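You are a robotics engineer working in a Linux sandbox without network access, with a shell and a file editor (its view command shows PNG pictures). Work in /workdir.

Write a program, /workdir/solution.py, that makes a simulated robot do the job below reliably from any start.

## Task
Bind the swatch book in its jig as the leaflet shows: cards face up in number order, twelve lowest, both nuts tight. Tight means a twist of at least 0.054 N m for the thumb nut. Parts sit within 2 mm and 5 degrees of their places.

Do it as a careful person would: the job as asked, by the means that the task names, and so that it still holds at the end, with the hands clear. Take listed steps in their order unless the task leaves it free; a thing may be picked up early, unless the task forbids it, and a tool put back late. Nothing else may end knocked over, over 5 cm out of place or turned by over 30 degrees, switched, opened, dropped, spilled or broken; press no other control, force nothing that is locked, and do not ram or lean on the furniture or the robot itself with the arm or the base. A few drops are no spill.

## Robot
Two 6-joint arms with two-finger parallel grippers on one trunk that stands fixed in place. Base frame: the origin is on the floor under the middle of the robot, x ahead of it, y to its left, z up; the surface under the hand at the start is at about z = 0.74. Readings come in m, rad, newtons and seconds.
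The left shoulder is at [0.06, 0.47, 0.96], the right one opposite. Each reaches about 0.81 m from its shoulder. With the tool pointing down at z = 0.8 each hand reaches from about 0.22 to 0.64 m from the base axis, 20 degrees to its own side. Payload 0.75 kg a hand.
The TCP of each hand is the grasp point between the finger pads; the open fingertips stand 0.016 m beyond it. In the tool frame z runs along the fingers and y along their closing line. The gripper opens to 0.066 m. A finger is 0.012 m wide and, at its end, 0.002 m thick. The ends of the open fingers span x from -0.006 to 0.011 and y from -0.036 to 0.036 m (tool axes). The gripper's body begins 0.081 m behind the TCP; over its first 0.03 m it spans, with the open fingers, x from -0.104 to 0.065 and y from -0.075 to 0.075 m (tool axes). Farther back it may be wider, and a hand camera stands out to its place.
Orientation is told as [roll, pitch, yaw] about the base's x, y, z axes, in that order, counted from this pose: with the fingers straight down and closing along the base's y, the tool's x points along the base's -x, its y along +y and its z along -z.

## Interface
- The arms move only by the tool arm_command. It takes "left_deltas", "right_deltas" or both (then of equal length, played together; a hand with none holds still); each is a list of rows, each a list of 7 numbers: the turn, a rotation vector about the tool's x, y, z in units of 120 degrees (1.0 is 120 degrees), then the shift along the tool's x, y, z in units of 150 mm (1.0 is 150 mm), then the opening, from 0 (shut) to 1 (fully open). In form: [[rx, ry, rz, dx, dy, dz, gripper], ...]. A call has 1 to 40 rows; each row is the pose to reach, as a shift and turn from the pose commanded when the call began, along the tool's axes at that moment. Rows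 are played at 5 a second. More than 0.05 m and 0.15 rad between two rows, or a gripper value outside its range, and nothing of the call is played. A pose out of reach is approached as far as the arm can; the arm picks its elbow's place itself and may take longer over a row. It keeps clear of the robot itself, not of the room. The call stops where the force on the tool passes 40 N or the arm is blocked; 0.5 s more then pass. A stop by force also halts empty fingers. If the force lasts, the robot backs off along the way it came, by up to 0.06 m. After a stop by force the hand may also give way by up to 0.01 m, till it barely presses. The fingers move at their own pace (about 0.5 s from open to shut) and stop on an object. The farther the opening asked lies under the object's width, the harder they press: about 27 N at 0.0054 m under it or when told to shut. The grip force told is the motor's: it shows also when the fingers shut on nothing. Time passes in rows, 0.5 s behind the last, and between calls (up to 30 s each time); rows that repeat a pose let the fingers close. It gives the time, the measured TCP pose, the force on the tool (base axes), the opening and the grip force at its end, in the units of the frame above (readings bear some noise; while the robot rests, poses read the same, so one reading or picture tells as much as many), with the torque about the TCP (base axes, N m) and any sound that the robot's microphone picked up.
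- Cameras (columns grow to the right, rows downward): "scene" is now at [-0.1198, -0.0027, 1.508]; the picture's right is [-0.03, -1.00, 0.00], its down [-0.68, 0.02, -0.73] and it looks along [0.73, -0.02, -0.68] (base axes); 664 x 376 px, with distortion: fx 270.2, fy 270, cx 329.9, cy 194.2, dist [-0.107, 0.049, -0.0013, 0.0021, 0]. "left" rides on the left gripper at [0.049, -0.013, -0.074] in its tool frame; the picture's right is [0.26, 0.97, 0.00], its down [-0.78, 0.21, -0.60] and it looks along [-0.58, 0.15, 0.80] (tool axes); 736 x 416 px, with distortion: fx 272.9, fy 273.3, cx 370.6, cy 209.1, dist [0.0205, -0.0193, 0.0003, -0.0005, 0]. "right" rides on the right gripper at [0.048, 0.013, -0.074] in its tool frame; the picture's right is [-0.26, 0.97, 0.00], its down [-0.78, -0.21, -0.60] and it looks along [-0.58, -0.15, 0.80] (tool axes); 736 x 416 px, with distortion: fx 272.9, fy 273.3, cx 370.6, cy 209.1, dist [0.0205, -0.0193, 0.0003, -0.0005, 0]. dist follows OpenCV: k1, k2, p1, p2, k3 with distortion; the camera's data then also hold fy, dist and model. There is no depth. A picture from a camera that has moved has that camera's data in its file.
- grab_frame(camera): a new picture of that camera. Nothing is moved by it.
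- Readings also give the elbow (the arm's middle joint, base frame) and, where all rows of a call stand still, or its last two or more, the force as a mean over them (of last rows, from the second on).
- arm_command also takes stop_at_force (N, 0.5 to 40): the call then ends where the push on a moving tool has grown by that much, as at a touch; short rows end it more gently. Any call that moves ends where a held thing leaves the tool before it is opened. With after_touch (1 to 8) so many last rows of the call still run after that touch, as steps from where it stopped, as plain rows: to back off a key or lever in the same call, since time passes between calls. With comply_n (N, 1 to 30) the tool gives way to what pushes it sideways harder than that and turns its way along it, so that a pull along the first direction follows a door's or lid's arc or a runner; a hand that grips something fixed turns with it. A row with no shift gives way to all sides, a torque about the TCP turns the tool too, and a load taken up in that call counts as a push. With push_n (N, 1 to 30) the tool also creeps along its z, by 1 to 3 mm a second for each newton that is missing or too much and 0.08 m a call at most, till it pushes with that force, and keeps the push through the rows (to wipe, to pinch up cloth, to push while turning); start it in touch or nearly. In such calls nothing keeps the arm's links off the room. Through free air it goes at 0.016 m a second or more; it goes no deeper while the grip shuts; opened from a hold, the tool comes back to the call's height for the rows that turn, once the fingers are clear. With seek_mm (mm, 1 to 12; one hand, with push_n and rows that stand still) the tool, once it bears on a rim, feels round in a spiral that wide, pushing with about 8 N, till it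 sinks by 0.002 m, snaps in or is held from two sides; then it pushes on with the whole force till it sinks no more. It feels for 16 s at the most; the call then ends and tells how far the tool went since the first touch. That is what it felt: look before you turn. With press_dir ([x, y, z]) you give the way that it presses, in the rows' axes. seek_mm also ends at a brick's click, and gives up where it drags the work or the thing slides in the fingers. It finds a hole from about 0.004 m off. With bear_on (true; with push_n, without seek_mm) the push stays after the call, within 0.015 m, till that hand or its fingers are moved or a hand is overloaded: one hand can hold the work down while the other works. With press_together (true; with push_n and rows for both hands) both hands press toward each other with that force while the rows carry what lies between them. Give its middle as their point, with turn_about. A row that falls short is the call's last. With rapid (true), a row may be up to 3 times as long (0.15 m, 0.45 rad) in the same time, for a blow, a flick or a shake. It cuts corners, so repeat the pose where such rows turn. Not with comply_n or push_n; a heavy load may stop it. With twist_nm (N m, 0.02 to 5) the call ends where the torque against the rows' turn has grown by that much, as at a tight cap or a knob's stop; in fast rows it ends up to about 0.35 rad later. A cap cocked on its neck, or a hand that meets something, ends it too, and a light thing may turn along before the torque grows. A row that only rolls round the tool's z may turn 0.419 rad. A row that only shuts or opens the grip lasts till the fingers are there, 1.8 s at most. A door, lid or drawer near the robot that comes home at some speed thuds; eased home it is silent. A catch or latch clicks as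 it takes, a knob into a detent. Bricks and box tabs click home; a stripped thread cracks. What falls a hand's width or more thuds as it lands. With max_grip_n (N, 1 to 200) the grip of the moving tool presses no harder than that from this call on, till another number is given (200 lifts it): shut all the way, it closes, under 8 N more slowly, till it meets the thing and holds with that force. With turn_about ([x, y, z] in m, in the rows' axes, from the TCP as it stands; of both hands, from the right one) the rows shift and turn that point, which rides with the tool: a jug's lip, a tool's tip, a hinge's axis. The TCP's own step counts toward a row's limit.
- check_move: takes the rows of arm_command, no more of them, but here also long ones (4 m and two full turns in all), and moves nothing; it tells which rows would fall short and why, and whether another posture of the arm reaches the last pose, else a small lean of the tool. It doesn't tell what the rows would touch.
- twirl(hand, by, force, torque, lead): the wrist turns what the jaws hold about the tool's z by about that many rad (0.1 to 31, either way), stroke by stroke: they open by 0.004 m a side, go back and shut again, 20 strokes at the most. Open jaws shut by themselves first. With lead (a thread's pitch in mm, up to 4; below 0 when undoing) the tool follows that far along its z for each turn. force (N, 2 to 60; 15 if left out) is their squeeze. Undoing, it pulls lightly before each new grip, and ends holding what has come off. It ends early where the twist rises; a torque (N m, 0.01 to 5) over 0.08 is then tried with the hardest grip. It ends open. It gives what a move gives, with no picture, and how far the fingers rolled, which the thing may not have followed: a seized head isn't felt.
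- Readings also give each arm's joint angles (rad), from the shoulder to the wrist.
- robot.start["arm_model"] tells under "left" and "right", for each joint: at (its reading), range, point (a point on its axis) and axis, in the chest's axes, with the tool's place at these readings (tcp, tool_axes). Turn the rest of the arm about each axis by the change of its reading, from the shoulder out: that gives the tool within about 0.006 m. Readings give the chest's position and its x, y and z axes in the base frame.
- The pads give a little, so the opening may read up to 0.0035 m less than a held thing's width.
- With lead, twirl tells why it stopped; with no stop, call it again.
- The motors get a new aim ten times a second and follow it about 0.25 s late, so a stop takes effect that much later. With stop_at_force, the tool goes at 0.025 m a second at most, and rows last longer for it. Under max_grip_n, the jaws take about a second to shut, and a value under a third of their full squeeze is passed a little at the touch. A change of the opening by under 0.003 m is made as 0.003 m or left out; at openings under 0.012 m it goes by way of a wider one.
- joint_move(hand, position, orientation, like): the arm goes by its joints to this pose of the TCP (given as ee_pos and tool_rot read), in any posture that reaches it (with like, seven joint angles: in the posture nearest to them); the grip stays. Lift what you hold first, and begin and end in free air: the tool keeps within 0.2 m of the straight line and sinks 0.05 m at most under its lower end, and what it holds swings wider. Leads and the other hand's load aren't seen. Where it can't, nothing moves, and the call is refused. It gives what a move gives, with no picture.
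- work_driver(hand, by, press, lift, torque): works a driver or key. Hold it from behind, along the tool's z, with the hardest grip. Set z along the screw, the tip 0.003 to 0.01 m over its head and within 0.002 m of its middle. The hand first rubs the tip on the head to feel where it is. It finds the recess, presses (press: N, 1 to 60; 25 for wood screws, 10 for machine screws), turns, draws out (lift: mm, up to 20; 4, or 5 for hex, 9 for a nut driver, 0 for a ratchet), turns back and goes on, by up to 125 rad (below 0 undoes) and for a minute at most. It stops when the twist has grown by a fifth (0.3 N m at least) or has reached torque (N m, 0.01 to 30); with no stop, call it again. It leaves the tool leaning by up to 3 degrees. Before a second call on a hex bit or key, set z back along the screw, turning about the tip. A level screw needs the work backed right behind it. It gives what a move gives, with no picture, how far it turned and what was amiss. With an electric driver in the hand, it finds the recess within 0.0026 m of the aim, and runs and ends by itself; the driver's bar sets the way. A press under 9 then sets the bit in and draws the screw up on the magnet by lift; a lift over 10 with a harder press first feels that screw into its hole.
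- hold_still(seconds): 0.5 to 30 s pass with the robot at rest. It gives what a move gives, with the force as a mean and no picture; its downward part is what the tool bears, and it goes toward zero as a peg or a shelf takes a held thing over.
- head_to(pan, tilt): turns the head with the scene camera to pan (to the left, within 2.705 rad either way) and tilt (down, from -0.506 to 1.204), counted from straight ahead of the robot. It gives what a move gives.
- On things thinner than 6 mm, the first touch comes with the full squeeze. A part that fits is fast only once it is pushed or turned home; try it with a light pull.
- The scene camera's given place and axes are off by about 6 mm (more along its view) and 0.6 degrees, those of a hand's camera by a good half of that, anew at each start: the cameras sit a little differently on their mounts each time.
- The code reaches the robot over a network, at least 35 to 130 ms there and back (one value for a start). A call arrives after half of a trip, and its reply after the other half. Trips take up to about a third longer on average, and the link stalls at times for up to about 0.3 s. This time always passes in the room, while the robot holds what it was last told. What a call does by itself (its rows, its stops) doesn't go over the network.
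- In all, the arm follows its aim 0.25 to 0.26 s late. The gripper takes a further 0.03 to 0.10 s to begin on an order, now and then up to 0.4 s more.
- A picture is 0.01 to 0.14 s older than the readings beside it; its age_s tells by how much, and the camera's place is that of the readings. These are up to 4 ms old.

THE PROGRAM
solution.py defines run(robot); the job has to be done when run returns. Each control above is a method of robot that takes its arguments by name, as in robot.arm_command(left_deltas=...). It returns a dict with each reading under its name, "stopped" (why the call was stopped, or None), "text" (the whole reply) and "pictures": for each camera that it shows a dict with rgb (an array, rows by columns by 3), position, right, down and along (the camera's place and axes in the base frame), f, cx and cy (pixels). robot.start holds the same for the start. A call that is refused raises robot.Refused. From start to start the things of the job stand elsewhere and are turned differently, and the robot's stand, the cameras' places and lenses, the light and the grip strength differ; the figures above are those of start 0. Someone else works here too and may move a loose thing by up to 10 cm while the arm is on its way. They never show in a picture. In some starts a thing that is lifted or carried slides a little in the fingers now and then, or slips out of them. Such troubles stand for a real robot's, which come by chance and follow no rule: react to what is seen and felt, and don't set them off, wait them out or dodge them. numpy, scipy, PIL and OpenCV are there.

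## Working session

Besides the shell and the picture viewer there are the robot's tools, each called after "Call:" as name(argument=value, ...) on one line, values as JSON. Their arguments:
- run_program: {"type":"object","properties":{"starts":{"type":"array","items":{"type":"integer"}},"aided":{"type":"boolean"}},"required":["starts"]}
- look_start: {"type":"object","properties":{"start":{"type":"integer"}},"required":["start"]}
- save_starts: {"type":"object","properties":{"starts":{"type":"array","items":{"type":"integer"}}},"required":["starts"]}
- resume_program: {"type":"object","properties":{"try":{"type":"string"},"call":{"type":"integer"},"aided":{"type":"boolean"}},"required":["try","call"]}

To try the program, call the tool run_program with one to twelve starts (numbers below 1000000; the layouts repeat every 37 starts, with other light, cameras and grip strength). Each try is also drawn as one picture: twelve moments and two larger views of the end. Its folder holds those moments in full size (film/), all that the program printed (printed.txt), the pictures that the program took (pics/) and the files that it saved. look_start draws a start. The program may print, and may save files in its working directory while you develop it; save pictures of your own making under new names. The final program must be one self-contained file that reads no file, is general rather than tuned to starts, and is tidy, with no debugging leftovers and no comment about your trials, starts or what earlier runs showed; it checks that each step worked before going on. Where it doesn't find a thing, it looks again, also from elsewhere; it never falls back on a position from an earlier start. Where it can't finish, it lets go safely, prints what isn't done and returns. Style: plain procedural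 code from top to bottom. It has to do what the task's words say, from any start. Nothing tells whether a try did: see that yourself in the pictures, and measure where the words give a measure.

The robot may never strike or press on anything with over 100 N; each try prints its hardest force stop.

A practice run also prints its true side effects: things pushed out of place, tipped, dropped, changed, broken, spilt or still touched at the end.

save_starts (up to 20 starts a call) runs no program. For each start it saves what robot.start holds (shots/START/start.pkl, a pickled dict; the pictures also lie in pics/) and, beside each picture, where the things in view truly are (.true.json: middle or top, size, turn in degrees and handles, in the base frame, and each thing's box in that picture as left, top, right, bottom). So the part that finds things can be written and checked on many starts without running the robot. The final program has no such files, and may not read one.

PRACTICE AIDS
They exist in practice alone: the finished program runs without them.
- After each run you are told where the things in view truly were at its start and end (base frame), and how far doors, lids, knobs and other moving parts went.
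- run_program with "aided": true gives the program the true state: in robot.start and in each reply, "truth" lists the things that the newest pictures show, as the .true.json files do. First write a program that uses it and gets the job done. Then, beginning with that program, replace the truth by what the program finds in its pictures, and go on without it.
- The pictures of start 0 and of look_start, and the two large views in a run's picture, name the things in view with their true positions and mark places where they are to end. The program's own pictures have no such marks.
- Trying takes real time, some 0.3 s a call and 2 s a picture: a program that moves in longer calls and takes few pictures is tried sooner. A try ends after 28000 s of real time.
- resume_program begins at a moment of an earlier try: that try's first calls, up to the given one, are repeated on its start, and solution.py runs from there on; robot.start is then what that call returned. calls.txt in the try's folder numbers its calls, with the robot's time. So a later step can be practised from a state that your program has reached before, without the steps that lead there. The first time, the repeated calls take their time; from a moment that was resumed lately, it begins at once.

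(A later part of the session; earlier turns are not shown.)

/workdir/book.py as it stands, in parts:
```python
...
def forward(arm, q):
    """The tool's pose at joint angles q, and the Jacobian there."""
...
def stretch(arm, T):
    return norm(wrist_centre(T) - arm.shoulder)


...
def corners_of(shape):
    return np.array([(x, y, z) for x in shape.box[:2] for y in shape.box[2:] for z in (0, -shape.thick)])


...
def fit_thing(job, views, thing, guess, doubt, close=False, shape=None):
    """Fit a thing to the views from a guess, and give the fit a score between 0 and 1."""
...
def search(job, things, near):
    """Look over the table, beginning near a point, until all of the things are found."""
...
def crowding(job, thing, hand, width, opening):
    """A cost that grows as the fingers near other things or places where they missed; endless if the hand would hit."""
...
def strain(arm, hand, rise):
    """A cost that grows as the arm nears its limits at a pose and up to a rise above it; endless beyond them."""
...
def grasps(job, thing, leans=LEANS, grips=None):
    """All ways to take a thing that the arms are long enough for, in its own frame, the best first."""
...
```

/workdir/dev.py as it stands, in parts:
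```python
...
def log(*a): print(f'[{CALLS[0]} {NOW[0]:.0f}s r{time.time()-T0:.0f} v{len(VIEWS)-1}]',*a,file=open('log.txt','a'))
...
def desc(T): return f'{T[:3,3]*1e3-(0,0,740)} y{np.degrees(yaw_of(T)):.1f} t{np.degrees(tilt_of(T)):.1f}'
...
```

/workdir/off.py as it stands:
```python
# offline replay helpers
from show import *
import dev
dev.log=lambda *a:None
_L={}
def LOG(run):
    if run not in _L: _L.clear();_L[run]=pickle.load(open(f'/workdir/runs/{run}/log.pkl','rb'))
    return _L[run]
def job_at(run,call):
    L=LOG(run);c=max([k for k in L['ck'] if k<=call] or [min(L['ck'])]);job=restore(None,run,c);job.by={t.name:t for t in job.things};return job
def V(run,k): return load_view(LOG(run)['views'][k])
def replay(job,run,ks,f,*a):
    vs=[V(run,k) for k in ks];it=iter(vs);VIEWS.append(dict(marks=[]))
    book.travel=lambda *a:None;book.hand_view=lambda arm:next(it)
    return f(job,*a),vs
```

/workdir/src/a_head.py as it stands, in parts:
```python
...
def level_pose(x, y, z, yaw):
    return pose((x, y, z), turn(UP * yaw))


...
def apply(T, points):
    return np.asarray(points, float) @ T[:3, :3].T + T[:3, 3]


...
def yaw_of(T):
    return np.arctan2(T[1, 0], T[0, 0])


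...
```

```bash
cd /workdir; awk '/CHECKPOINT spine bar/{f=1} f' runs/040_start164/log.txt | grep -vE "slow|inhand|settle|lower" | cut -c1-175 | head -110
```

```text
[863 1365s r1486 v221] CHECKPOINT spine bar real 1486s
[866 1376s r1492 v222] sight front cover True s0.99/0.99/0.84 [441.26  12.4   68.05] y92.0 t0.0 d [-0.6  -1.63  0.  ]  true [434.  10.  67.] y92.0 t0 
[866 1376s r1492 v222] sight jig True s0.89/0.89/0.86 [440.12  12.88  18.13] y91.2 t0.3 d [-0.99 -0.53 -0.11]  true [433.  10.  17.] y91.0 t0 
[868 1383s r1496 v223] sight front cover True s1.00/1.00/0.82 [441.72  12.58  68.05] y92.2 t0.0 d [0.46 0.18 0.  ]  true [434.  10.  67.] y92.0 t0 
[868 1383s r1496 v223] sight jig True s1.00/1.00/0.68 [439.59  12.58  18.2 ] y91.5 t0.4 d [-0.53 -0.3   0.07]  true [433.  10.  17.] y91.0 t0 
[868 1383s r1496 v223] POCKET [0.3  1.63] -0.8
[868 1383s r1496 v223] TAKE front cover left cost2.8 lean10 at [ 25.     0.   -41.18] w56 o66
[870 1389s r1499 v224] sight front cover True s0.98/0.98/0.84 [441.6   11.69  68.05] y92.1 t0.0 d [-0.12 -0.89  0.  ]  true [434.  10.  67.] y92.0 t0 
[888 1414s r1604 v225] sight front cover True s1.00/1.00/0.88 [440.65  13.32  68.05] y91.6 t0.0 d [0.68 1.39 0.  ]  true [434.  11.  67.] y91.0 t0 
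[888 1414s r1604 v225] sight jig True s0.89/0.89/0.84 [439.21  14.42  18.01] y91.0 t0.4 d [-0.37  1.84 -0.19]  true [432.  12.  17.] y91.0 t0 
[890 1422s r1608 v226] sight front cover True s1.00/1.00/0.81 [441.13  14.57  68.05] y91.6 t0.0 d [0.49 1.25 0.  ]  true [434.  11.  67.] y91.0 t0 
[890 1422s r1608 v226] sight jig True s0.75/0.72/0.69 [438.59  14.96  17.94] y91.0 t0.4 d [-0.62  0.54 -0.08]  true [432.  12.  17.] y91.0 t0 
[890 1422s r1608 v226] POCKET [0.8  1.97] -0.6
[890 1422s r1609 v226] TAKE front cover left cost4.3 lean10 at [ 25.     0.   -41.18] w56 o66
[892 1428s r1612 v227] sight front cover True s0.97/0.97/0.84 [440.62  13.33  68.05] y91.6 t0.0 d [-0.52 -1.25  0.  ]  true [434.  11.  67.] y91.0 t0 
[901 1446s r1651 v228] sight front cover True s1.00/1.00/0.91 [439.61  14.73  68.05] y91.5 t0.0 d [0.98 0.66 0.  ]  true [433.  13.  67.] y91.0 t0 
[901 1446s r1651 v228] sight jig True s0.88/0.88/0.86 [438.74  15.07  17.79] y90.9 t0.3 d [ 0.15  0.11 -0.15]  true [432.  13.  17.] y91.0 t0 
[903 1454s r1655 v229] sight front cover True s1.00/1.00/0.81 [440.22  15.84  68.05] y91.5 t0.0 d [0.61 1.11 0.  ]  true [433.  13.  67.] y91.0 t0 
[903 1454s r1655 v229] sight jig True s1.00/1.00/0.69 [438.84  15.86  17.91] y90.9 t0.4 d [0.1  0.78 0.12]  true [432.  13.  17.] y91.0 t0 
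[903 1454s r1655 v229] POCKET [0.21 1.12] -0.6
[903 1454s r1655 v229] CHECKPOINT squared real 1655s
[903 1454s r1656 v229] TAKE first nut right cost1.2 lean20 at [-0.94  0.   -6.23] w14 o28
[906 1462s r1660 v230] sight first nut False s0.57/0.54/1.00 LYING [ 311.2  -176.45   16.54] y0.6 t0.1 d [0. 0. 0.]  
[906 1462s r1660 v230] TROUBLE the first nut is not where it was; trying again
[906 1462s r1660 v230] CHECKPOINT upset real 1660s
[913 1476s r1667 v232] close front cover 1.00 s1.00/1.00/0.84 [440.13  15.38  68.05] y91.5 t0.0  true [433.  13.  67.] y91.0 t0
[916 1482s r1670 v233] BOARD right board [3.97 2.66] -0.7
[920 1489s r1674 v235] close first nut 0.99 s0.99/0.99/1.00 [ 315.07 -171.99   16.94] y-0.1 t0.1 
[920 1489s r1675 v235] TAKE first nut right cost1.1 lean20 at [-0.94  0.   -6.23] w14 o28
[923 1496s r1678 v236] sight first nut True s0.87/0.87/1.00 [ 315.47 -172.15   16.92] y-0.1 t0.1 d [ 0.4  -0.16 -0.02]  
[941 1519s r1745 v239] sight first nut True s0.85/0.82/1.00 [440.09  30.23  78.  ] y44.9 t0.0 d [-0.41 -0.11 -0.05]  
[941 1519s r1745 v239] TAKE first nut left cost2.2 lean0 at [-0.77  0.64 -7.5 ] w14 o28
[944 1528s r1751 v240] sight first nut True s0.95/0.95/1.00 [439.69  29.42  77.98] y44.9 t0.0 d [-0.41 -0.81 -0.03]  
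[952 1542s r1807 v242] posts True d [0.41 2.36 0.  ] y91.4 z30.2 0.95/0.8 0.40/0.8 0.32/0.9 0.95/0.8 0.30/0.6
[964 1557s r1850 v242] roll 0.8 twist 0.09 dz 1.6 nut [418.2   70.23  89.98] y106.6 t0.1
[968 1559s r1876 v244] PULL True [ 0.41 -0.24  3.79]
[980 1574s r1897 v244] rollback drift [ 0.73  0.49 -3.51] bias [ 0.01 -0.93 -1.5   0.03  0.88 -0.03]
[985 1580s r1905 v245] gripnut s0.94/0.94/1.00 d [-0.4   0.42  0.  ] in tool [ 0.03 -0.07]
[986 1583s r1931 v245] turn seat 83.2 idle 0.080 [0.13] nut [417.29  71.79  87.53] y-0.0 t0.0 tips 83.4->82.7 xy [-0.55 -0.44] open 14.0 F27.6
[989 1589s r1949 v245] rollback drift [-0.75 -2.24 -0.34] bias [-0.01 -1.48 -0.52 -0.08  0.09 -0.06]
[999 1598s r1959 v246] gripnut s0.96/0.96/1.00 d [0.17 0.13 0.  ] in tool [0.56 0.49]
[1000 1601s r1989 v246] turn seat 83.2 idle 0.090 [0.12] nut [416.91  71.48  86.82] y0.0 t0.0 tips 79.5->78.4 xy [-1.54  1.95] open 13.7 F27.7
[1003 1606s r1997 v246] rollback drift [-0.18 -1.6  -2.01] bias [-0.   -1.5  -0.29 -0.05  0.07 -0.02]
[1010 1612s r2007 v247] gripnut s0.92/0.92/1.00 d [0.35 0.19 0.  ] in tool [0.59 0.36]
[1011 1616s r2041 v247] turn seat 83.2 idle 0.090 [0.11] nut [415.73  73.62  86.11] y0.0 t0.0 tips 79.6->78.6 xy [-1.65  1.47] open 13.7 F27.4
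[1014 1622s r2051 v247] rollback drift [-1.56 -0.79 -1.36] bias [ 0.04 -1.5  -0.29 -0.14 -0.18  0.09]
[1019 1625s r2060 v248] gripnut s0.94/0.94/1.00 d [ 0.35 -0.19  0.  ] in tool [0.26 0.44]
[1020 1629s r2088 v248] turn seat 83.2 idle 0.090 [0.08] nut [414.42  74.91  85.4 ] y0.0 t0.0 tips 77.8->77.2 xy [-1.58  1.48] open 14.0 F27.9
[1023 1635s r2098 v248] rollback drift [-1.08 -1.03 -0.71] bias [ 0.02 -1.46 -0.36  0.01 -0.07 -0.05]
[1029 1640s r2107 v249] gripnut s0.94/0.94/1.00 d [-0.33  0.75  0.  ] in tool [-0.17  0.14]
[1031 1644s r2146 v249] turn seat 83.2 idle 0.090 [0.12 0.12] nut [412.51  77.15  84.68] y0.0 t0.0 tips 78.1->77.6 xy [-1.12  0.99] open 13.7 F28.4
[1034 1649s r2154 v249] rollback drift [-0.69 -2.15 -1.4 ] bias [-0.01 -1.5  -0.15 -0.01 -0.11 -0.07]
[1039 1653s r2162 v250] gripnut s0.97/0.97/1.00 d [ 0.27 -0.04  0.  ] in tool [ 1.17 -0.3 ]
[1048 1662s r2231 v250] turn seat 83.2 idle 0.095 [0.09 0.11 0.13 0.11 0.15 0.12 0.13 0.11 0.12] nut [411.66  78.1   83.97] y0.0 t0.0 tips 76.9->76.0 xy [-3.15  2.11] open 13.
[1051 1668s r2240 v250] rollback drift [-1.53 -0.69 -1.13] bias [ 0.04 -1.5  -0.17 -0.02 -0.19 -0.15]
[1061 1676s r2260 v251] gripnut s0.91/0.91/1.00 d [0.39 0.23 0.  ] in tool [-0.51  0.5 ]
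[1068 1683s r2314 v251] turn seat 83.2 idle 0.110 [0.08 0.09 0.07 0.16 0.15 0.3  0.19] nut [408.91  80.44  83.34] y0.0 t0.0 tips 76.6->75.1 xy [-1.46  0.66] open 14.0 F28.1
[1071 1688s r2325 v251] rollback drift [-1.05 -2.2  -1.07] bias [ 0.06 -1.37 -0.54 -0.09  0.22  0.11]
[1077 1693s r2341 v252] gripnut s0.97/0.97/1.00 d [0.11 1.01 0.  ] in tool [ 0.67 -0.03]
[1081 1696s r2374 v252] turn seat 83.2 idle 0.110 [0.19 0.17 0.28 0.19] nut [407.56  82.11  83.23] y0.0 t0.0 tips 77.6->78.7 xy [0.44 2.38] open 14.0 F28.1
[1084 1701s r2388 v252] CHECKPOINT first nut real 2388s
[1084 1701s r2389 v252] TAKE second nut right cost2.0 lean20 at [ 0.94  0.   -6.23] w14 o28
[1087 1712s r2397 v253] sight second nut False s0.55/0.52/1.00 LYING [ 327.57 -285.37   15.84] y-44.7 t0.0 d [0. 0. 0.]  
[1087 1712s r2397 v253] TROUBLE the second nut is not where it was; trying again
[1087 1712s r2397 v253] CHECKPOINT upset real 2397s
[1094 1730s r2410 v255] close front cover 0.99 s0.99/0.99/0.64 [428.95  28.68  68.05] y93.6 t0.0  true [422.  26.  67.] y93.0 t0
[1097 1736s r2415 v256] BOARD right board [-0.06  1.25] -0.3
[1101 1743s r2421 v258] close second nut 0.98 s0.98/0.98/1.00 [ 324.4  -280.76   16.54] y-0.0 t0.0 
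[1101 1743s r2422 v258] TAKE second nut right cost1.7 lean20 at [-0.16  0.93 -6.23] w14 o28
[1104 1752s r2428 v259] sight second nut True s0.93/0.93/1.00 [ 323.87 -282.29   16.38] y-0.0 t0.0 d [-0.53 -1.52 -0.15]  
[1119 1776s r2495 v262] sight second nut True s0.85/0.82/1.00 [427.51  43.43  77.88] y134.8 t0.0 d [-1.24 -0.07 -0.17]  
[1119 1776s r2495 v262] TAKE second nut left cost0.7 lean0 at [ 1.   0.  -7.5] w14 o28
[1122 1786s r2502 v263] sight second nut True s0.90/0.90/1.00 [427.55  41.55  77.86] y134.8 t0.1 d [ 0.04 -1.89 -0.02]  
[1130 1802s r2547 v265] posts True d [ 0.54  0.77 -0.  ] y91.7 z30.2 0.81/0.8 0.72/0.8 0.42/0.9 0.72/0.8 0.76/0.8
[1146 1819s r2598 v265] roll 0.8 twist 0.14 dz 1.7 nut [443.08  82.84  89.89] y-110.4 t0.5
[1151 1823s r2636 v267] PULL True [-0.8   0.08  1.56]
[1163 1837s r2664 v267] rollback drift [-0.42  0.1  -5.77] bias [-0.08 -1.09 -1.5  -0.05  0.47  0.16]
[1177 1851s r2678 v268] gripnut s0.98/0.98/1.00 d [ 0.11 -0.06  0.  ] in tool [-0.17  0.25]
[1178 1854s r2706 v268] turn seat 83.2 idle 0.090 [0.07] nut [443.66  83.73  87.53] y0.0 t0.0 tips 81.6->81.0 xy [ 0.41 -0.42] open 13.7 F28.3
[1181 1860s r2718 v268] rollback drift [-0.35 -1.99 -3.01] bias [-0.08 -1.5  -0.09 -0.   -0.14  0.14]
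[1188 1866s r2729 v269] gripnut s0.96/0.96/1.00 d [-0.16  0.42  0.  ] in tool [0.29 0.74]
[1189 1869s r2759 v269] turn seat 83.2 idle 0.090 [0.12] nut [443.91  83.73  86.81] y0.0 t0.0 tips 79.3->79.0 xy [-0.78  0.32] open 13.7 F28.2
[1192 1874s r2767 v269] rollback drift [-1.04 -0.2  -3.13] bias [-0.03 -1.5  -0.19  0.1  -0.11  0.2 ]
[1197 1879s r2775 v270] gripnut s0.95/0.95/1.00 d [0.21 0.12 0.  ] in tool [-0.63 -0.26]
[1198 1882s r2802 v270] turn seat 83.2 idle 0.090 [0.13] nut [443.34  84.17  86.1 ] y0.0 t0.0 tips 79.0->78.3 xy [-0.04 -0.5 ] open 14.0 F28.2
[1201 1888s r2819 v270] rollback drift [-0.84 -1.5  -2.21] bias [-0.02 -1.5  -0.13  0.05 -0.    0.14]
[1208 1894s r2828 v271] gripnut s0.94/0.94/1.00 d [-0.63  0.51  0.  ] in tool [ 0.25 -0.25]
[1209 1898s r2858 v271] turn seat 83.2 idle 0.090 [0.07] nut [442.67  84.18  85.39] y0.0 t0.0 tips 78.4->78.0 xy [-0.89 -0.11] open 13.7 F28.4
[1212 1904s r2874 v271] rollback drift [-0.88 -1.03 -3.24] bias [-0.01 -1.5   0.04 -0.02 -0.16  0.06]
[1221 1911s r2894 v272] gripnut s0.96/0.96/1.00 d [0.18 0.55 0.  ] in tool [ 1.11 -0.44]
[1223 1915s r2931 v272] turn seat 83.2 idle 0.090 [0.11 0.08] nut [441.96  84.63  84.68] y0.0 t0.0 tips 75.6->75.1 xy [-1.7   0.98] open 13.7 F28.5
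[1226 1921s r2952 v272] rollback drift [-0.33 -1.73 -0.79] bias [ 0.03 -1.5   0.   -0.07 -0.1   0.07]
[1237 1931s r2980 v273] gripnut s0.95/0.95/1.00 d [ 0.52 -0.36  0.  ] in tool [0.07 0.29]
[1246 1940s r3054 v273] turn seat 83.2 idle 0.090 [0.08 0.09 0.12 0.08 0.13 0.15 0.09 0.09 0.12] nut [440.78  85.25  83.97] y0.0 t0.0 tips 76.2->75.7 xy [-0.79  0.27] open 14.
[1249 1945s r3067 v273] rollback drift [-1.06 -1.07 -1.22] bias [ 0.06 -1.5  -0.19 -0.02 -0.13  0.16]
[1257 1952s r3094 v274] gripnut s0.94/0.94/1.00 d [0.11 0.55 0.  ] in tool [ 0.77 -0.02]
[1263 1958s r3140 v274] turn seat 83.2 idle 0.090 [0.12 0.07 0.13 0.15 0.17 0.21] nut [440.1   86.07  83.51] y0.0 t0.0 tips 78.0->80.5 xy [-0.84 -2.84] open 13.7 F27.9
[1266 1962s r3148 v274] rollback drift [-1.75 -1.36 -4.98] bias [ 0.09 -1.19 -1.5  -0.07  0.87  0.16]
[1277 1971s r3168 v275] gripnut s0.94/0.94/1.00 d [0.03 2.93 0.  ] in tool [0.27 0.09]
[1281 1975s r3192 v275] turn seat 83.2 idle 0.090 [0.24 0.17 0.3  0.18] nut [439.3   86.16  83.41] y0.0 t0.0 tips 78.3->79.1 xy [-0.12  0.58] open 14.0 F28.2
[1284 1979s r3202 v275] CHECKPOINT second nut real 3202s
[1287 1988s r3208 v276] sight front cover True s0.82/0.79/0.71 [418.17  27.36  68.05] y88.5 t0.0 d [-6.17 -4.53  0.  ]  true [412.  27.  71.] y89.0 t3 
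[1287 1988s r3208 v276] sight jig True s0.82/0.79/0.76 [426.26  30.79  17.97] y95.2 t0.4 d [ 3.3  -1.08  0.05]  true [419.  28.  17.] y95.0 t0 
[1289 1996s r3212 v277] sight front cover True s0.81/0.78/0.77 [420.72  29.17  68.05] y89.4 t0.0 d [2.55 1.81 0.  ]  true [412.  27.  71.] y89.0 t3 
[1289 1996s r3212 v277] sight jig True s1.00/1.00/0.62 [425.74  31.28  17.99] y95.2 t0.5 d [-0.52  0.5   0.02]  true [419.  28.  17.] y95.0 t0 
[1289 1996s r3212 v277] POCKET [ 2.9  -6.49] 6.3
[1289 1996s r3212 v277] TAKE front cover left cost4.6 lean15 at [ 25.     0.   -40.78] w56 o66
[1291 2003s r3216 v278] sight front cover False s0.54/0.51/0.83 [420.72  29.17  68.05] y89.4 t0.0 d [0. 0. 0.]  true [412.  27.  71.] y89.0 t3 
[1291 2003s r3216 v278] TROUBLE the front cover is not where it was; trying again
[1291 2003s r3216 v278] CHECKPOINT upset real 3216s
```

```bash
cd /workdir; awk '/CHECKPOINT found/{f=1} f' runs/040_start197/log.txt | head -14 | cut -c1-200; grep -E "close jig|SURVEY" runs/040_start197/log.txt | head -3 | cut -c1-200; tail -22 runs/040_start172/log.txt | head -10| cut -c1-170
```

```text
[114 220s r186 v53] CHECKPOINT found real 186s
[118 229s r192 v55] close jig 0.85 s0.87/0.87/0.73 [534.89 -93.31  17.65] y89.5 t0.4  true [535. -90.  17.] y90.0 t0
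[118 229s r192 v55] TAKE jig right cost1.0 lean20 at [0.   0.   3.11] w48 o66
[123 243s r199 v55] lower 1 [ 0.23 -1.09  0.02]
[124 244s r199 v55] TROUBLE the fingers have missed the jig; trying again
[124 244s r199 v55] CHECKPOINT upset real 199s
[131 260s r208 v57] close jig 0.00 s0.12/0.12/0.84 [ 0.53 -0.09  0.76]  true [619. -50.  17.] y89.0 t0
[135 268s r213 v59] close jig 0.97 s0.99/0.99/1.00 [618.91 -54.22  17.26] y88.6 t0.3  true [619. -50.  17.] y89.0 t0
[135 268s r215 v59] TAKE spine bar right cost2.2 lean20 at [ 0.    0.   -2.39] w18 o32
[138 278s r220 v60] sight spine bar True s1.00/1.00/1.00 [429.02  37.65   4.  ] y162.9 t0.0 d [ 0.03 -0.3   0.  ]  true [428.  41.   2.] y-16.0 t0 
[141 283s r222 v60] lower 1 [-0.86 -1.32  0.32]
[144 285s r226 v61] inhand s0.92/0.92/0.58 d [-0.09 -0.04  0.2 ] [ 0.11 -0.66 -0.05] open 16.9 F22.3
[146 290s r231 v62] inhand s0.95/0.95/0.58 d [0.19 0.07 1.28] [ 0.02  1.38 -0.12] open 16.9 F22.0
[151 295s r238 v62] lower 2 [ 0.08 -1.42  0.33]
[56 98s r90 v25] SURVEY 12 common 8
[60 106s r96 v27] close jig 0.89 s0.89/0.89/0.89 [533.99 -93.04  18.3 ] y89.5 t0.3  true [535. -90.  17.] y90.0 t0
[118 229s r192 v55] close jig 0.85 s0.87/0.87/0.73 [534.89 -93.31  17.65] y89.5 t0.4  true [535. -90.  17.] y90.0 t0
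[1087 1652s r3121 v202] sight front cover True s0.73/0.70/0.72 [425.98  13.39  68.53] y90.2 t0.0 d [3.72 2.79 0.  ]  true [431.  14.  71.] y90.0 t5 
[1087 1652s r3121 v202] sight jig True s0.97/0.97/0.65 [422.99  13.36  18.17] y92.4 t0.4 d [0.56 0.13 0.07]  true [431.  13.  17.] y92.0 t0 
[1087 1652s r3121 v202] POCKET [1.31 1.43] 2.5
[1087 1652s r3121 v202] TROUBLE there is no way to take the book; trying again
[1087 1652s r3121 v202] CHECKPOINT upset real 3121s
[1091 1662s r3129 v204] close front cover 0.00 s0.71/0.71/0.61 [0.43 0.01 0.81]  true [431.  14.  71.] y90.0 t5
[1095 1670s r3136 v206] close front cover 0.00 s0.77/0.77/0.67 [0.43 0.01 0.81]  true [431.  14.  71.] y90.0 t5
[1097 1677s r3140 v207] sight front cover True s0.77/0.75/0.83 [422.38  12.52  68.53] y89.5 t0.0 d [-3.61 -0.88  0.  ]  true [431.  14.  71.] y90.0 t5 
[1097 1677s r3140 v207] sight jig True s0.88/0.88/0.72 [422.51  12.95  18.14] y92.2 t0.4 d [-0.48 -0.41 -0.03]  true [431.  13.  17.] y92.0 t0 
[1099 1684s r3144 v208] sight front cover True s0.77/0.74/0.73 [425.63  13.25  68.53] y90.1 t0.0 d [3.26 0.74 0.  ]  true [431.  14.  71.] y90.0 t5 
```

View /workdir/runs/040_start164/film.png

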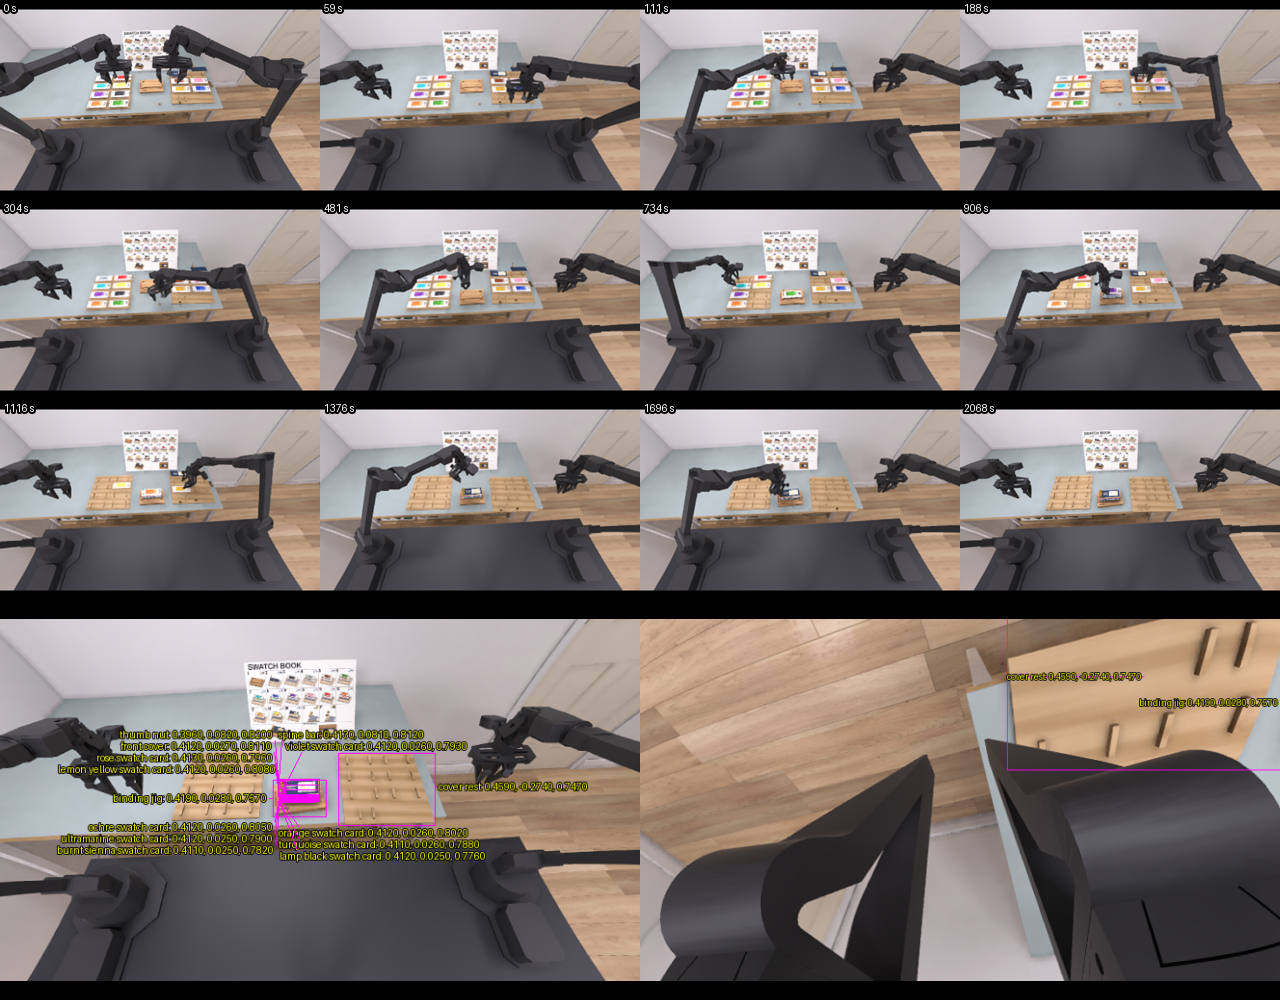

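```bash
cd /workdir; cat > t29.py <<'EOF'
import glob,re,numpy as np
for p in sorted(glob.glob('runs/0[234]*/log.txt')):
    last={};taken=[];out=[]
    for l in open(p):
        m=re.match(r'\[(\d+) .*?\] TAKE (.*?) (left|right) ',l)
        if m: taken.append(m[2])
        m=re.match(r'\[(\d+) .*?\] (sight|close) (.*?) (True|False|\d\.\d\d) .* true \[(.*?)\] y(\S+)',l)
        if m and not out:
            x=np.array(m[5].split(),float);n=m[3]
            if n in last and np.linalg.norm(x-last[n])>25 and m[4] in('False','0.00'): out.append(f'{m[1]} {n} {last[n]} -> {x} takes {taken[-4:]} n={len(taken)}')
            last[n]=x
    if out: print(p[5:-8],*out)
EOF
python t29.py; cat > t30.py <<'EOF'
from off import *
run='040_start172';L=LOG(run);print(sorted(L['ck']))
job=job_at(run,1075);print(job.misses,[a.shortfalls for a in job.arms])
ops=grasps(job,job.front,grips=BOOK_GRIPS)
for o in ops[:8]:
    h=job.front.T@o.hand;print(o.arm.side,round(o.cost,1),strain(o.arm,h,o.rise+HOVER),crowding(job,job.front,h,o.width,o.opening))
for t in job.things: print(t.name,t.placed,desc(t.T))
EOF
python t30.py | cut -c1-150
```

```text
025_start27 612 card 2 [ 395. -127.   15.] -> [410.  55.  62.] takes ['card 5', 'card 4', 'card 3', 'card 2'] n=17
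025_start3 166 spine bar [ 385. -252.   19.] -> [ 315. -181.   24.] takes ['spine bar', 'jig', 'spine bar'] n=3
032_start41 269 back cover [435.  10.  55.] -> [463. -29.  60.] takes ['back cover', 'back cover', 'spine bar'] n=3
032_start45 721 back cover [ 329. -141.   55.] -> [ 481. -344.   44.] takes ['jig', 'back cover', 'first nut', 'first nut'] n=11
032_start47 188 back cover [446.  13.  55.] -> [ 368. -167.   39.] takes ['jig', 'back cover', 'back cover', 'spine bar'] n=4
032_start56 186 back cover [385. -90.  55.] -> [ 446. -293.   46.] takes ['back cover', 'spine bar'] n=2
032_start61 164 back cover [435.  11.  55.] -> [572. -92.  60.] takes ['back cover', 'spine bar'] n=2
038_start184 460 card 3 [366. 440.  15.] -> [367. 398.  15.] takes ['card 6', 'card 5', 'card 4', 'card 3'] n=13
040_start164 654 card 3 [387. 385.  15.] -> [387. 263.  14.] takes ['card 6', 'card 5', 'card 4', 'card 3'] n=14
040_start180 252 back cover [ 486. -234.   44.] -> [ 443. -175.   44.] takes ['jig', 'back cover', 'back cover'] n=3
040_start197 131 jig [535. -90.  17.] -> [619. -50.  17.] takes ['jig'] n=1
[148, 174, 201, 238, 273, 307, 336, 370, 396, 431, 460, 491, 518, 548, 581, 609, 632, 739, 755, 878, 1071, 1075, 1087]
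[] [[], []]
left 0.0 0.8123709451781569 inf
left 0.0 0.924947365252553 inf
left 0.1 1.993975681607575 inf
left 0.1 0.05233647512588781 inf
left 0.1 0.5906936188027748 inf
left 0.1 2.1216817748176737 inf
left 0.2 0.05570469600021318 inf
left 0.2 0.5794443711700603 inf
back cover True [423.76  12.34  30.88] y91.3 t0.0
card 12 True [423.4   11.93  34.13] y91.6 t0.2
card 11 True [422.83  12.82  37.11] y91.9 t0.1
card 10 True [424.51  12.44  40.01] y90.7 t0.1
card 9 True [423.82  11.99  43.45] y90.8 t0.5
card 8 True [423.46  11.43  46.26] y91.0 t0.6
card 7 True [423.69  11.94  49.06] y90.9 t0.2
card 6 True [422.39  11.46  51.98] y89.7 t0.1
card 5 True [424.61  11.95  54.9 ] y91.9 t0.2
card 4 True [423.46  12.59  57.71] y91.1 t0.1
card 3 True [423.3   11.69  60.37] y91.8 t0.1
card 2 True [423.14  11.89  63.13] y90.5 t0.1
card 1 True [423.75  11.64  66.28] y90.4 t0.1
front cover True [425.91  13.52  68.53] y90.1 t0.0
spine bar True [425.02  66.17  74.69] y91.0 t0.0
first nut True [403.94  62.28  83.88] y0.8 t0.0
second nut True [440.46  67.86  83.88] y0.0 t0.0
left board False [407.5  273.84   6.  ] y89.3 t0.0
right board False [ 412.98 -259.18    6.  ] y87.6 t0.0
jig False [422.86  13.49  18.14] y92.4 t0.3
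leaflet False [617.1   10.12   0.  ] y90.0 t0.0
```

```bash
cd /workdir; grep -E "^\[(664|714|737|787|956) .*slow" runs/040_start172/log.txt | sed 's/\], \[/\n   /g' | cut -c1-120; for r in 038_start184 038_start162 038_start149 040_start180 040_start164 040_start172; do echo $r $(grep -c slow runs/$r/log.txt) $(grep "rollback" runs/$r/log.txt | python -c "
import sys,re,numpy as np
a=np.array([re.search(r'drift \[(.*?)\]',l)[1].split() for l in sys.stdin],float);print(len(a),a.mean(0).round(1),a.std(0).round(1))") $(grep "turn seat" runs/$r/log.txt | python -c "
import sys,re,numpy as np
L=list(sys.stdin);a=np.array([re.search(r'xy \[(.*?)\]',l)[1].split() for l in L],float);z=np.array([re.search(r'tips (\S+)->(\S+)',l).groups() for l in L],float);print('grip',a.mean(0).round(1),a.std(0).round(1),np.diff(z)[:,0].max().round(1))"); done
```

```text
[664 1056s r1208 v156] slow left 2.7 2.7 1.3 3.2 1.8 2.8 2.4 2.6 1.1 q [[0.04, -0.13, -0.29, 0.27, -0.14, 0.06
   0.07, 0.5, -0.5, 0.02, 0.88, 0.09
   0.06, -0.29, 0.68, -0.02, -0.33, 0.11
   0.03, 0.14, -1.13, 0.02, 0.5, 0.08
   0.04, -0.42, 0.1, -0.06, -0.1, 0.04
   0.03, -0.05, -0.53, 0.23, 0.06, -0.06
   0.03, 0.15, -0.6, 0.19, 0.05, -0.06
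   -0.01, -0.04, -0.92, -0.03, 0.66, 0.04
   0.02, 0.21, 0.08, -0.09, -0.31, 0.07]] slack [0.35 0.53 0.46 0.16 0.12 0.39]
[714 1122s r1383 v161] slow left 2.5 2.7 1.7 1.4 0.8 7.1 2.0 2.5 1.4 0.7 q [[0.1, 0.56, -1.5, -0.16, 1.24, -0.3
   0.1, -0.06, -0.73, -0.17, 0.54, 0.23
   -0.05, -0.12, -0.32, 0.15, 0.18, 0.25
   -0.09, -0.01, -0.22, 0.02, 0.04, -0.14
   0.05, -0.01, 0.08, 0.01, 0.06, 0.11
   0.06, -0.08, -1.61, -0.04, 0.76, 0.15
   -0.0, 0.03, 0.05, 0.03, -0.63, -0.16
   -0.0, -0.08, -0.72, 0.01, 0.61, -0.06
   0.02, 0.03, -0.31, 0.0, 0.1, 0.09
   0.03, 0.05, -0.07, -0.02, 0.26, -0.02]] slack [0.37 0.82 0.82 0.11 0.3  0.17]
[737 1158s r1626 v162] slow left 9.7 3.8 8.2 8.1 4.5 4.1 4.1 6.8 6.6 5.0 4.2 4.0 4.5 5.2 5.2 4.6 q [[-0.6, -0.9, -0.27, 
   -0.04, -1.18, 0.36, 0.18, 0.02, -0.03
   -0.37, -0.41, -1.16, -0.42, 0.56, -0.26
   -0.36, -0.86, -0.28, -0.42, -0.47, 0.13
   -0.08, -1.06, 0.13, -0.11, -0.15, 0.16
   0.06, -0.79, -0.37, -0.12, 0.55, -0.4
   -0.14, -1.02, 0.11, 0.28, -0.05, -0.56
   -0.2, -0.64, -0.68, -0.37, 0.15, -0.14
   -0.2, -0.68, -0.56, -0.24, 0.0, 0.21
   -0.13, -0.96, -0.04, 0.07, -0.19, 0.04
   0.19, -0.88, -0.12, -0.01, 0.38, -0.13
   -0.02, -0.85, -0.16, 0.42, 0.42, 0.01
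   0.0, -0.76, -0.32, 0.07, 0.19, 0.17
   -0.05, -0.93, -0.06, -0.02, -0.3, 0.05
   -0.06, -0.88, -0.15, 0.1, -0.22, -0.12
   0.09, -0.85, -0.16, 0.1, 0.07, 0.13]] slack [0.67 1.3  0.8  0.15 0.2  0.18]
[787 1248s r1766 v171] slow left 3.7 6.1 2.6 3.4 0.9 3.4 10.2 2.1 3.3 0.9 q [[0.23, 0.33, -1.17, 0.17, 0.9, 0.08
   -0.62, -0.09, -0.35, -0.0, 0.13, -0.06
   0.06, 0.81, -0.33, -0.06, 0.16, 0.11
   -0.35, 0.26, -0.5, -0.01, 0.78, 0.07
   0.07, -0.08, -0.16, -0.03, 0.16, 0.06
   0.01, 0.53, 0.26, -0.05, -0.15, -0.06
   -0.09, 0.1, -2.46, 0.12, 1.05, -0.08
   0.06, -0.12, -0.2, -0.36, -0.12, 0.17
   0.06, 0.53, -0.07, 0.04, 0.46, -0.05
   -0.12, 0.0, 0.06, 0.14, 0.1, -0.14]] slack [0.39 1.   1.09 0.12 0.3  0.14]
[956 1468s r2363 v187] slow left 2.3 2.6 1.4 0.9 3.6 3.9 3.0 2.5 2.8 1.8 0.3 q [[0.03, 0.18, -0.99, 0.2, 0.8, 0.08
   0.03, -0.13, -0.59, -0.11, 0.37, 0.08
   0.06, 0.24, -0.38, 0.09, 0.1, 0.04
   0.01, -0.25, 0.21, 0.1, -0.01, -0.13
   -0.01, -0.4, -0.29, 0.05, -0.1, 0.11
   -0.01, -0.01, 0.41, 0.02, 0.44, -0.2
   0.0, -0.07, -0.36, 0.01, -0.19, -0.15
   0.02, 0.02, 0.04, 0.01, 0.61, 0.24
   -0.02, -0.03, -0.54, 0.06, 0.1, 0.21
   0.02, 0.04, -0.22, -0.11, -0.17, 0.07
   0.02, -0.0, -0.09, -0.08, 0.16, 0.05]] slack [0.48 0.93 0.68 0.14 0.15 0.17]
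038_start184 0 16 [ 0. -1.9 -0.5] [1.1 0.8 2.2] grip [-1.1 0.4] [1. 0.7] 1.6
038_start162 0 16 [ 1.4 -0.2 -2.3] [1.2 2.1 2.8] grip [ 1.2 -0.5] [1.6 1.6] 1.9
038_start149 0 16 [ 0.3 -1.6 0.1] [1.5 0.8 1.6] grip [-0.6 0.6] [1.4 1.3] 2.4
040_start180 4 16 [-0.5 -0.8 -3.1] [1.1 1.1 1.1] grip [-0.5 0.6] [1.1 0.8] 3.6
040_start164 8 16 [-0.8 -1.2 -2.2] [0.6 0.8 1.5] grip [-1. 0.6] [0.9 1.2] 2.5
040_start172 18 18 [-0.7 -1.4 -3.2] [4.7 2.2 5.7] grip [-0. -0.1] [1.6 0.8] 4.8
```

```bash
cd /workdir; cat > t31.py <<'EOF'
from off import *
for run in '038_start184 038_start162 038_start149 040_start180 040_start164 040_start172 033_start39'.split():
    L=LOG(run);job=job_at(run,5000);vs=[d for d in L['views'] if d['tag']=='sight_nut'];out=[]
    for d in (vs[1],vs[-1]):
        arm=job.arms[d['side']=='right'];out.append(f"{d['side'][0]} st {stretch(arm,d['tool'])*1e3:.0f} read {stretch(arm,forward(arm,d['q'])[0])*1e3:.0f} q{np.degrees(d['q'][1:3]).round(0)}")
    print(run,job.jig.T[:2,3].round(3),*out,'slack',(arm.slack/DEG).round(1))
arm=job.arms[0]
for q3 in range(-90,0,10):
    q=arm.home.copy();q[2]=q3*DEG;print(q3,round(stretch(arm,forward(arm,q)[0])*1e3),end='; ')
print(np.degrees(arm.limits).round(0).tolist())
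EOF
python t31.py
```

```text
038_start184 [0.48 0.07] l st 503 read 505 q[37. 78.] l st 500 read 503 q[37. 79.] slack [0.5 1.  0.3 0.2 0.3 0.2]
038_start162 [ 0.53 -0.08] r st 557 read 556 q[48. 58.] r st 575 read 574 q[53. 49.] slack [0.4 1.1 0.6 0.1 0.3 0.2]
038_start149 [0.48 0.07] l st 489 read 490 q[34. 83.] l st 495 read 496 q[36. 82.] slack [0.5 0.8 0.3 0.3 0.1 0.3]
040_start180 [ 0.54 -0.02] l st 559 read 558 q[49. 57.] l st 555 read 554 q[48. 59.] slack [0.4 1.  0.8 0.1 0.3 0.1]
040_start164 [0.43 0.03] l st 544 read 546 q[45. 63.] l st 544 read 546 q[46. 63.] slack [0.5 0.9 0.7 0.1 0.2 0.3]
040_start172 [0.42 0.01] l st 544 read 543 q[44. 64.] l st 554 read 553 q[47. 60.] slack [0.5 1.2 0.7 0.2 0.5 0.3]
033_start39 [0.48 0.02] l st 548 read 550 q[46. 61.] l st 550 read 552 q[47. 60.] slack [0.4 0.9 0.3 0.1 0.1 0.2]
-90 384; -80 424; -70 460; -60 492; -50 521; -40 546; -30 567; -20 583; -10 595; [[-175.0, 175.0], [-104.0, 70.0], [2.0, 178.0], [-175.0, 175.0], [-105.0, 126.0], [-175.0, 175.0]]
```

```bash
cd /workdir; cat > t32.py <<'EOF'
from off import *
for run in '038_start184 038_start162 038_start149 040_start180 040_start164 040_start172 033_start39'.split():
    L=LOG(run);job=job_at(run,5000);VIEWS.append(dict(marks=[]));print(run,desc(job.front.T))
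    for k,d in enumerate(L['views']):
        if d['tag']=='view_of' and len(d['marks'])>1 and [m[0] for m in d['marks']][:2]==['FRONT','JIG']:
            v=V(run,k);T=d['marks'][0][1];g=level_pose(*T[:2,3],.8085,yaw_of(T))
            f=fit_thing(job,[v],job.front,g,LOOSE,True)
            print('  ',k,f'{f.score:.2f}',desc(f.T),(apply(f.T,corners_of(FRONT)[::2])[:,2]*1e3-808.5).round(1))
EOF
python t32.py
```

```text
038_start184 [485.7   67.81  68.61] y95.2 t0.0
   167 0.61 [419.87  57.13  67.73] y91.3 t3.0 [ 1.2 -1.7  0.1 -2.8]
   168 0.74 [421.39  57.63  67.47] y91.2 t2.9 [-2.2  0.6 -2.7  0.1]
   170 0.63 [419.22  56.43  67.09] y89.1 t1.0 [-0.5 -1.3 -1.5 -2.3]
   171 0.61 [420.16  57.03  67.57] y89.0 t2.9 [-1.8  1.1 -2.9 -0.1]
   221 0.67 [408.93  71.94  68.31] y96.5 t3.5 [ 2.2 -1.2  0.8 -2.6]
   222 0.70 [409.9   72.2   67.47] y96.0 t3.7 [-1.8  1.7 -3.7 -0.2]
   224 0.68 [408.1   72.19  67.19] y96.8 t2.6 [ 0.3 -2.2 -0.4 -2.9]
   225 0.64 [409.49  72.25  66.84] y96.4 t2.9 [-2.   0.7 -4.  -1.3]
   227 0.66 [408.02  71.82  67.98] y96.6 t2.8 [ 1.4 -1.3  0.3 -2.5]
   228 0.62 [409.23  72.31  67.01] y96.0 t3.1 [-1.8  1.1 -4.1 -1.2]
038_start162 [528.03 -82.6   67.8 ] y90.1 t0.0
   159 0.71 [412.21 -86.51  71.78] y89.6 t6.7 [ 0.3  6.8 -0.2  6.3]
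   160 0.72 [411.97 -87.59  67.14] y89.6 t2.6 [-0.2 -2.7 -0.  -2.5]
   162 0.71 [412.02 -87.37  69.82] y89.0 t4.0 [-0.3  3.5 -0.9  2.9]
   163 0.61 [411.9  -88.02  67.34] y89.4 t3.2 [ 0.9 -2.1 -0.2 -3.2]
   221 0.70 [410.99 -87.7   68.27] y89.4 t2.7 [-1.5  1.1 -1.6  1. ]
   222 0.69 [410.21 -86.99  67.24] y89.3 t3.0 [ 0.1 -2.8  0.3 -2.6]
038_start149 [483.64  69.17  68.66] y91.1 t0.0
   139 0.71 [403.24  61.23  68.39] y90.2 t3.0 [ 1.8 -1.1  0.8 -2. ]
   140 0.91 [404.34  61.87  67.25] y89.8 t2.7 [-1.7  0.8 -3.3 -0.8]
   142 0.73 [403.4   61.33  68.27] y90.0 t1.0 [ 0.6 -0.4 -0.  -1. ]
   143 0.67 [404.37  61.3   67.62] y89.8 t2.6 [-1.5  1.  -2.7 -0.2]
   174 0.65 [396.72  74.35  70.17] y92.4 t4.9 [ 4.3 -0.4  3.8 -1. ]
   175 0.76 [397.51  73.87  67.55] y92.3 t2.2 [-1.5  0.6 -2.5 -0.4]
040_start180 [539.99 -22.42  68.77] y93.0 t0.0
   219 0.71 [390.36 -42.67  68.27] y91.4 t2.8 [-1.3  1.5 -1.9  0.8]
   220 0.80 [389.58 -42.19  67.83] y91.7 t2.6 [ 1.  -1.5  0.2 -2.4]
   222 0.80 [388.51 -44.21  68.25] y89.9 t1.9 [-0.8  1.  -1.5  0.3]
   223 0.66 [387.68 -43.77  67.93] y90.1 t2.7 [ 1.  -1.6  0.5 -2.2]
   225 0.78 [387.97 -43.4   68.66] y89.2 t2.1 [-0.8  1.3 -0.9  1.1]
   226 0.65 [387.56 -43.74  68.14] y89.4 t2.9 [ 1.4 -1.4  0.7 -2.1]
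   258 0.71 [373.25 -27.27  69.43] y92.4 t3.6 [-2.1  1.2  0.7  4. ]
   259 0.71 [372.96 -27.09  67.6 ] y92.4 t2.4 [ 0.5 -1.8  0.  -2.3]
040_start164 [421.11  29.48  68.05] y89.5 t0.0
   222 0.63 [441.18  12.04  66.87] y92.0 t0.6 [-1.1 -1.7 -1.5 -2.1]
   223 0.60 [442.16  12.64  66.77] y91.9 t2.2 [-2.1 -0.1 -3.4 -1.4]
   225 0.63 [440.58  13.23  67.37] y91.6 t0.6 [-0.5 -1.  -1.3 -1.8]
   226 0.60 [441.59  14.72  66.72] y91.3 t1.9 [-1.4  0.2 -3.7 -2.1]
   228 0.63 [439.49  14.47  66.92] y91.6 t0.6 [-0.9 -1.4 -1.8 -2.2]
   229 0.60 [440.76  15.92  66.54] y91.2 t2.2 [-2.1 -0.1 -3.8 -1.8]
   276 0.65 [418.77  29.02  71.23] y88.9 t3.7 [ 7.3  5.5  0.  -1.8]
   277 0.76 [420.03  30.12  70.8 ] y88.6 t4.1 [ 5.5  7.3 -2.8 -0.9]
   281 0.71 [419.18  29.65  71.3 ] y88.9 t3.6 [ 7.2  5.4  0.2 -1.6]
   282 0.65 [420.17  30.13  71.08] y88.7 t3.8 [ 5.6  7.3 -2.1 -0.4]
   288 0.68 [418.87  29.34  71.33] y89.0 t3.9 [ 7.6  5.6  0.1 -1.9]
   289 0.64 [420.11  30.    70.62] y88.8 t3.9 [ 5.3  7.  -2.7 -1.1]
040_start172 [425.98  13.39  68.53] y90.2 t0.0
   147 0.66 [426.25   8.09  67.68] y90.1 t1.6 [ 0.3 -1.2 -0.4 -2. ]
   148 0.66 [427.58   9.12  66.88] y89.9 t2.3 [-1.5  0.5 -3.7 -1.7]
   150 0.70 [426.76   6.88  67.52] y90.2 t0.9 [-0.3 -1.1 -0.9 -1.7]
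   151 0.63 [428.34   7.94  66.41] y90.0 t2.3 [-2.2 -0.1 -4.  -1.9]
   195 0.66 [423.22  12.95  71.73] y90.0 t2.8 [ 4.9  6.5 -0.1  1.6]
   196 0.80 [424.45  14.32  71.44] y89.6 t6.9 [ 2.   8.4 -2.5  3.9]
   201 0.67 [422.72  13.22  71.34] y90.0 t3.3 [ 6.6  6.6 -0.9 -0.9]
   202 0.82 [424.59  14.21  71.19] y89.7 t6.9 [ 1.8  8.2 -2.8  3.6]
   207 0.65 [422.75  12.85  71.02] y89.9 t3.0 [ 5.7  6.1 -1.1 -0.7]
   208 0.83 [424.34  14.12  71.15] y89.7 t7.2 [ 1.8  8.5 -3.2  3.5]
033_start39 [484.67  22.33  69.51] y93.4 t0.0
   149 0.91 [435.71   7.63  66.84] y88.8 t1.8 [-2.4 -0.7 -2.6 -0.9]
   151 0.67 [434.12   8.33  66.83] y89.7 t1.2 [-0.5 -1.5 -1.9 -2.9]
   152 0.65 [435.45   9.17  66.51] y89.1 t2.4 [-1.7  0.3 -4.3 -2.3]
   154 0.67 [433.78   8.79  66.35] y90.3 t1.1 [-1.1 -2.1 -2.2 -3.2]
   155 0.65 [435.41   9.49  66.56] y89.9 t2.2 [-1.5  0.3 -4.2 -2.4]
   158 0.69 [434.26   8.71  67.  ] y90.3 t1.0 [-0.5 -1.4 -1.6 -2.5]
   159 0.65 [434.86  10.27  66.49] y89.9 t2.5 [-1.9  0.3 -4.3 -2.1]
   162 0.68 [434.01   8.64  67.24] y90.3 t1.0 [-0.4 -1.2 -1.3 -2.2]
   163 0.65 [434.82  10.08  66.99] y89.8 t2.6 [-1.4  0.9 -3.9 -1.7]
   165 0.67 [433.67   8.2   66.87] y90.5 t1.1 [-0.5 -1.3 -1.9 -2.8]
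   166 0.64 [435.08   9.45  66.49] y90.0 t2.4 [-1.8  0.3 -4.3 -2.2]
   201 0.64 [425.51  21.25  66.96] y94.6 t2.4 [ 0.3 -1.9 -1.2 -3.4]
   202 0.71 [426.83  22.28  66.01] y94.2 t2.5 [-2.7 -0.4 -4.6 -2.3]
```

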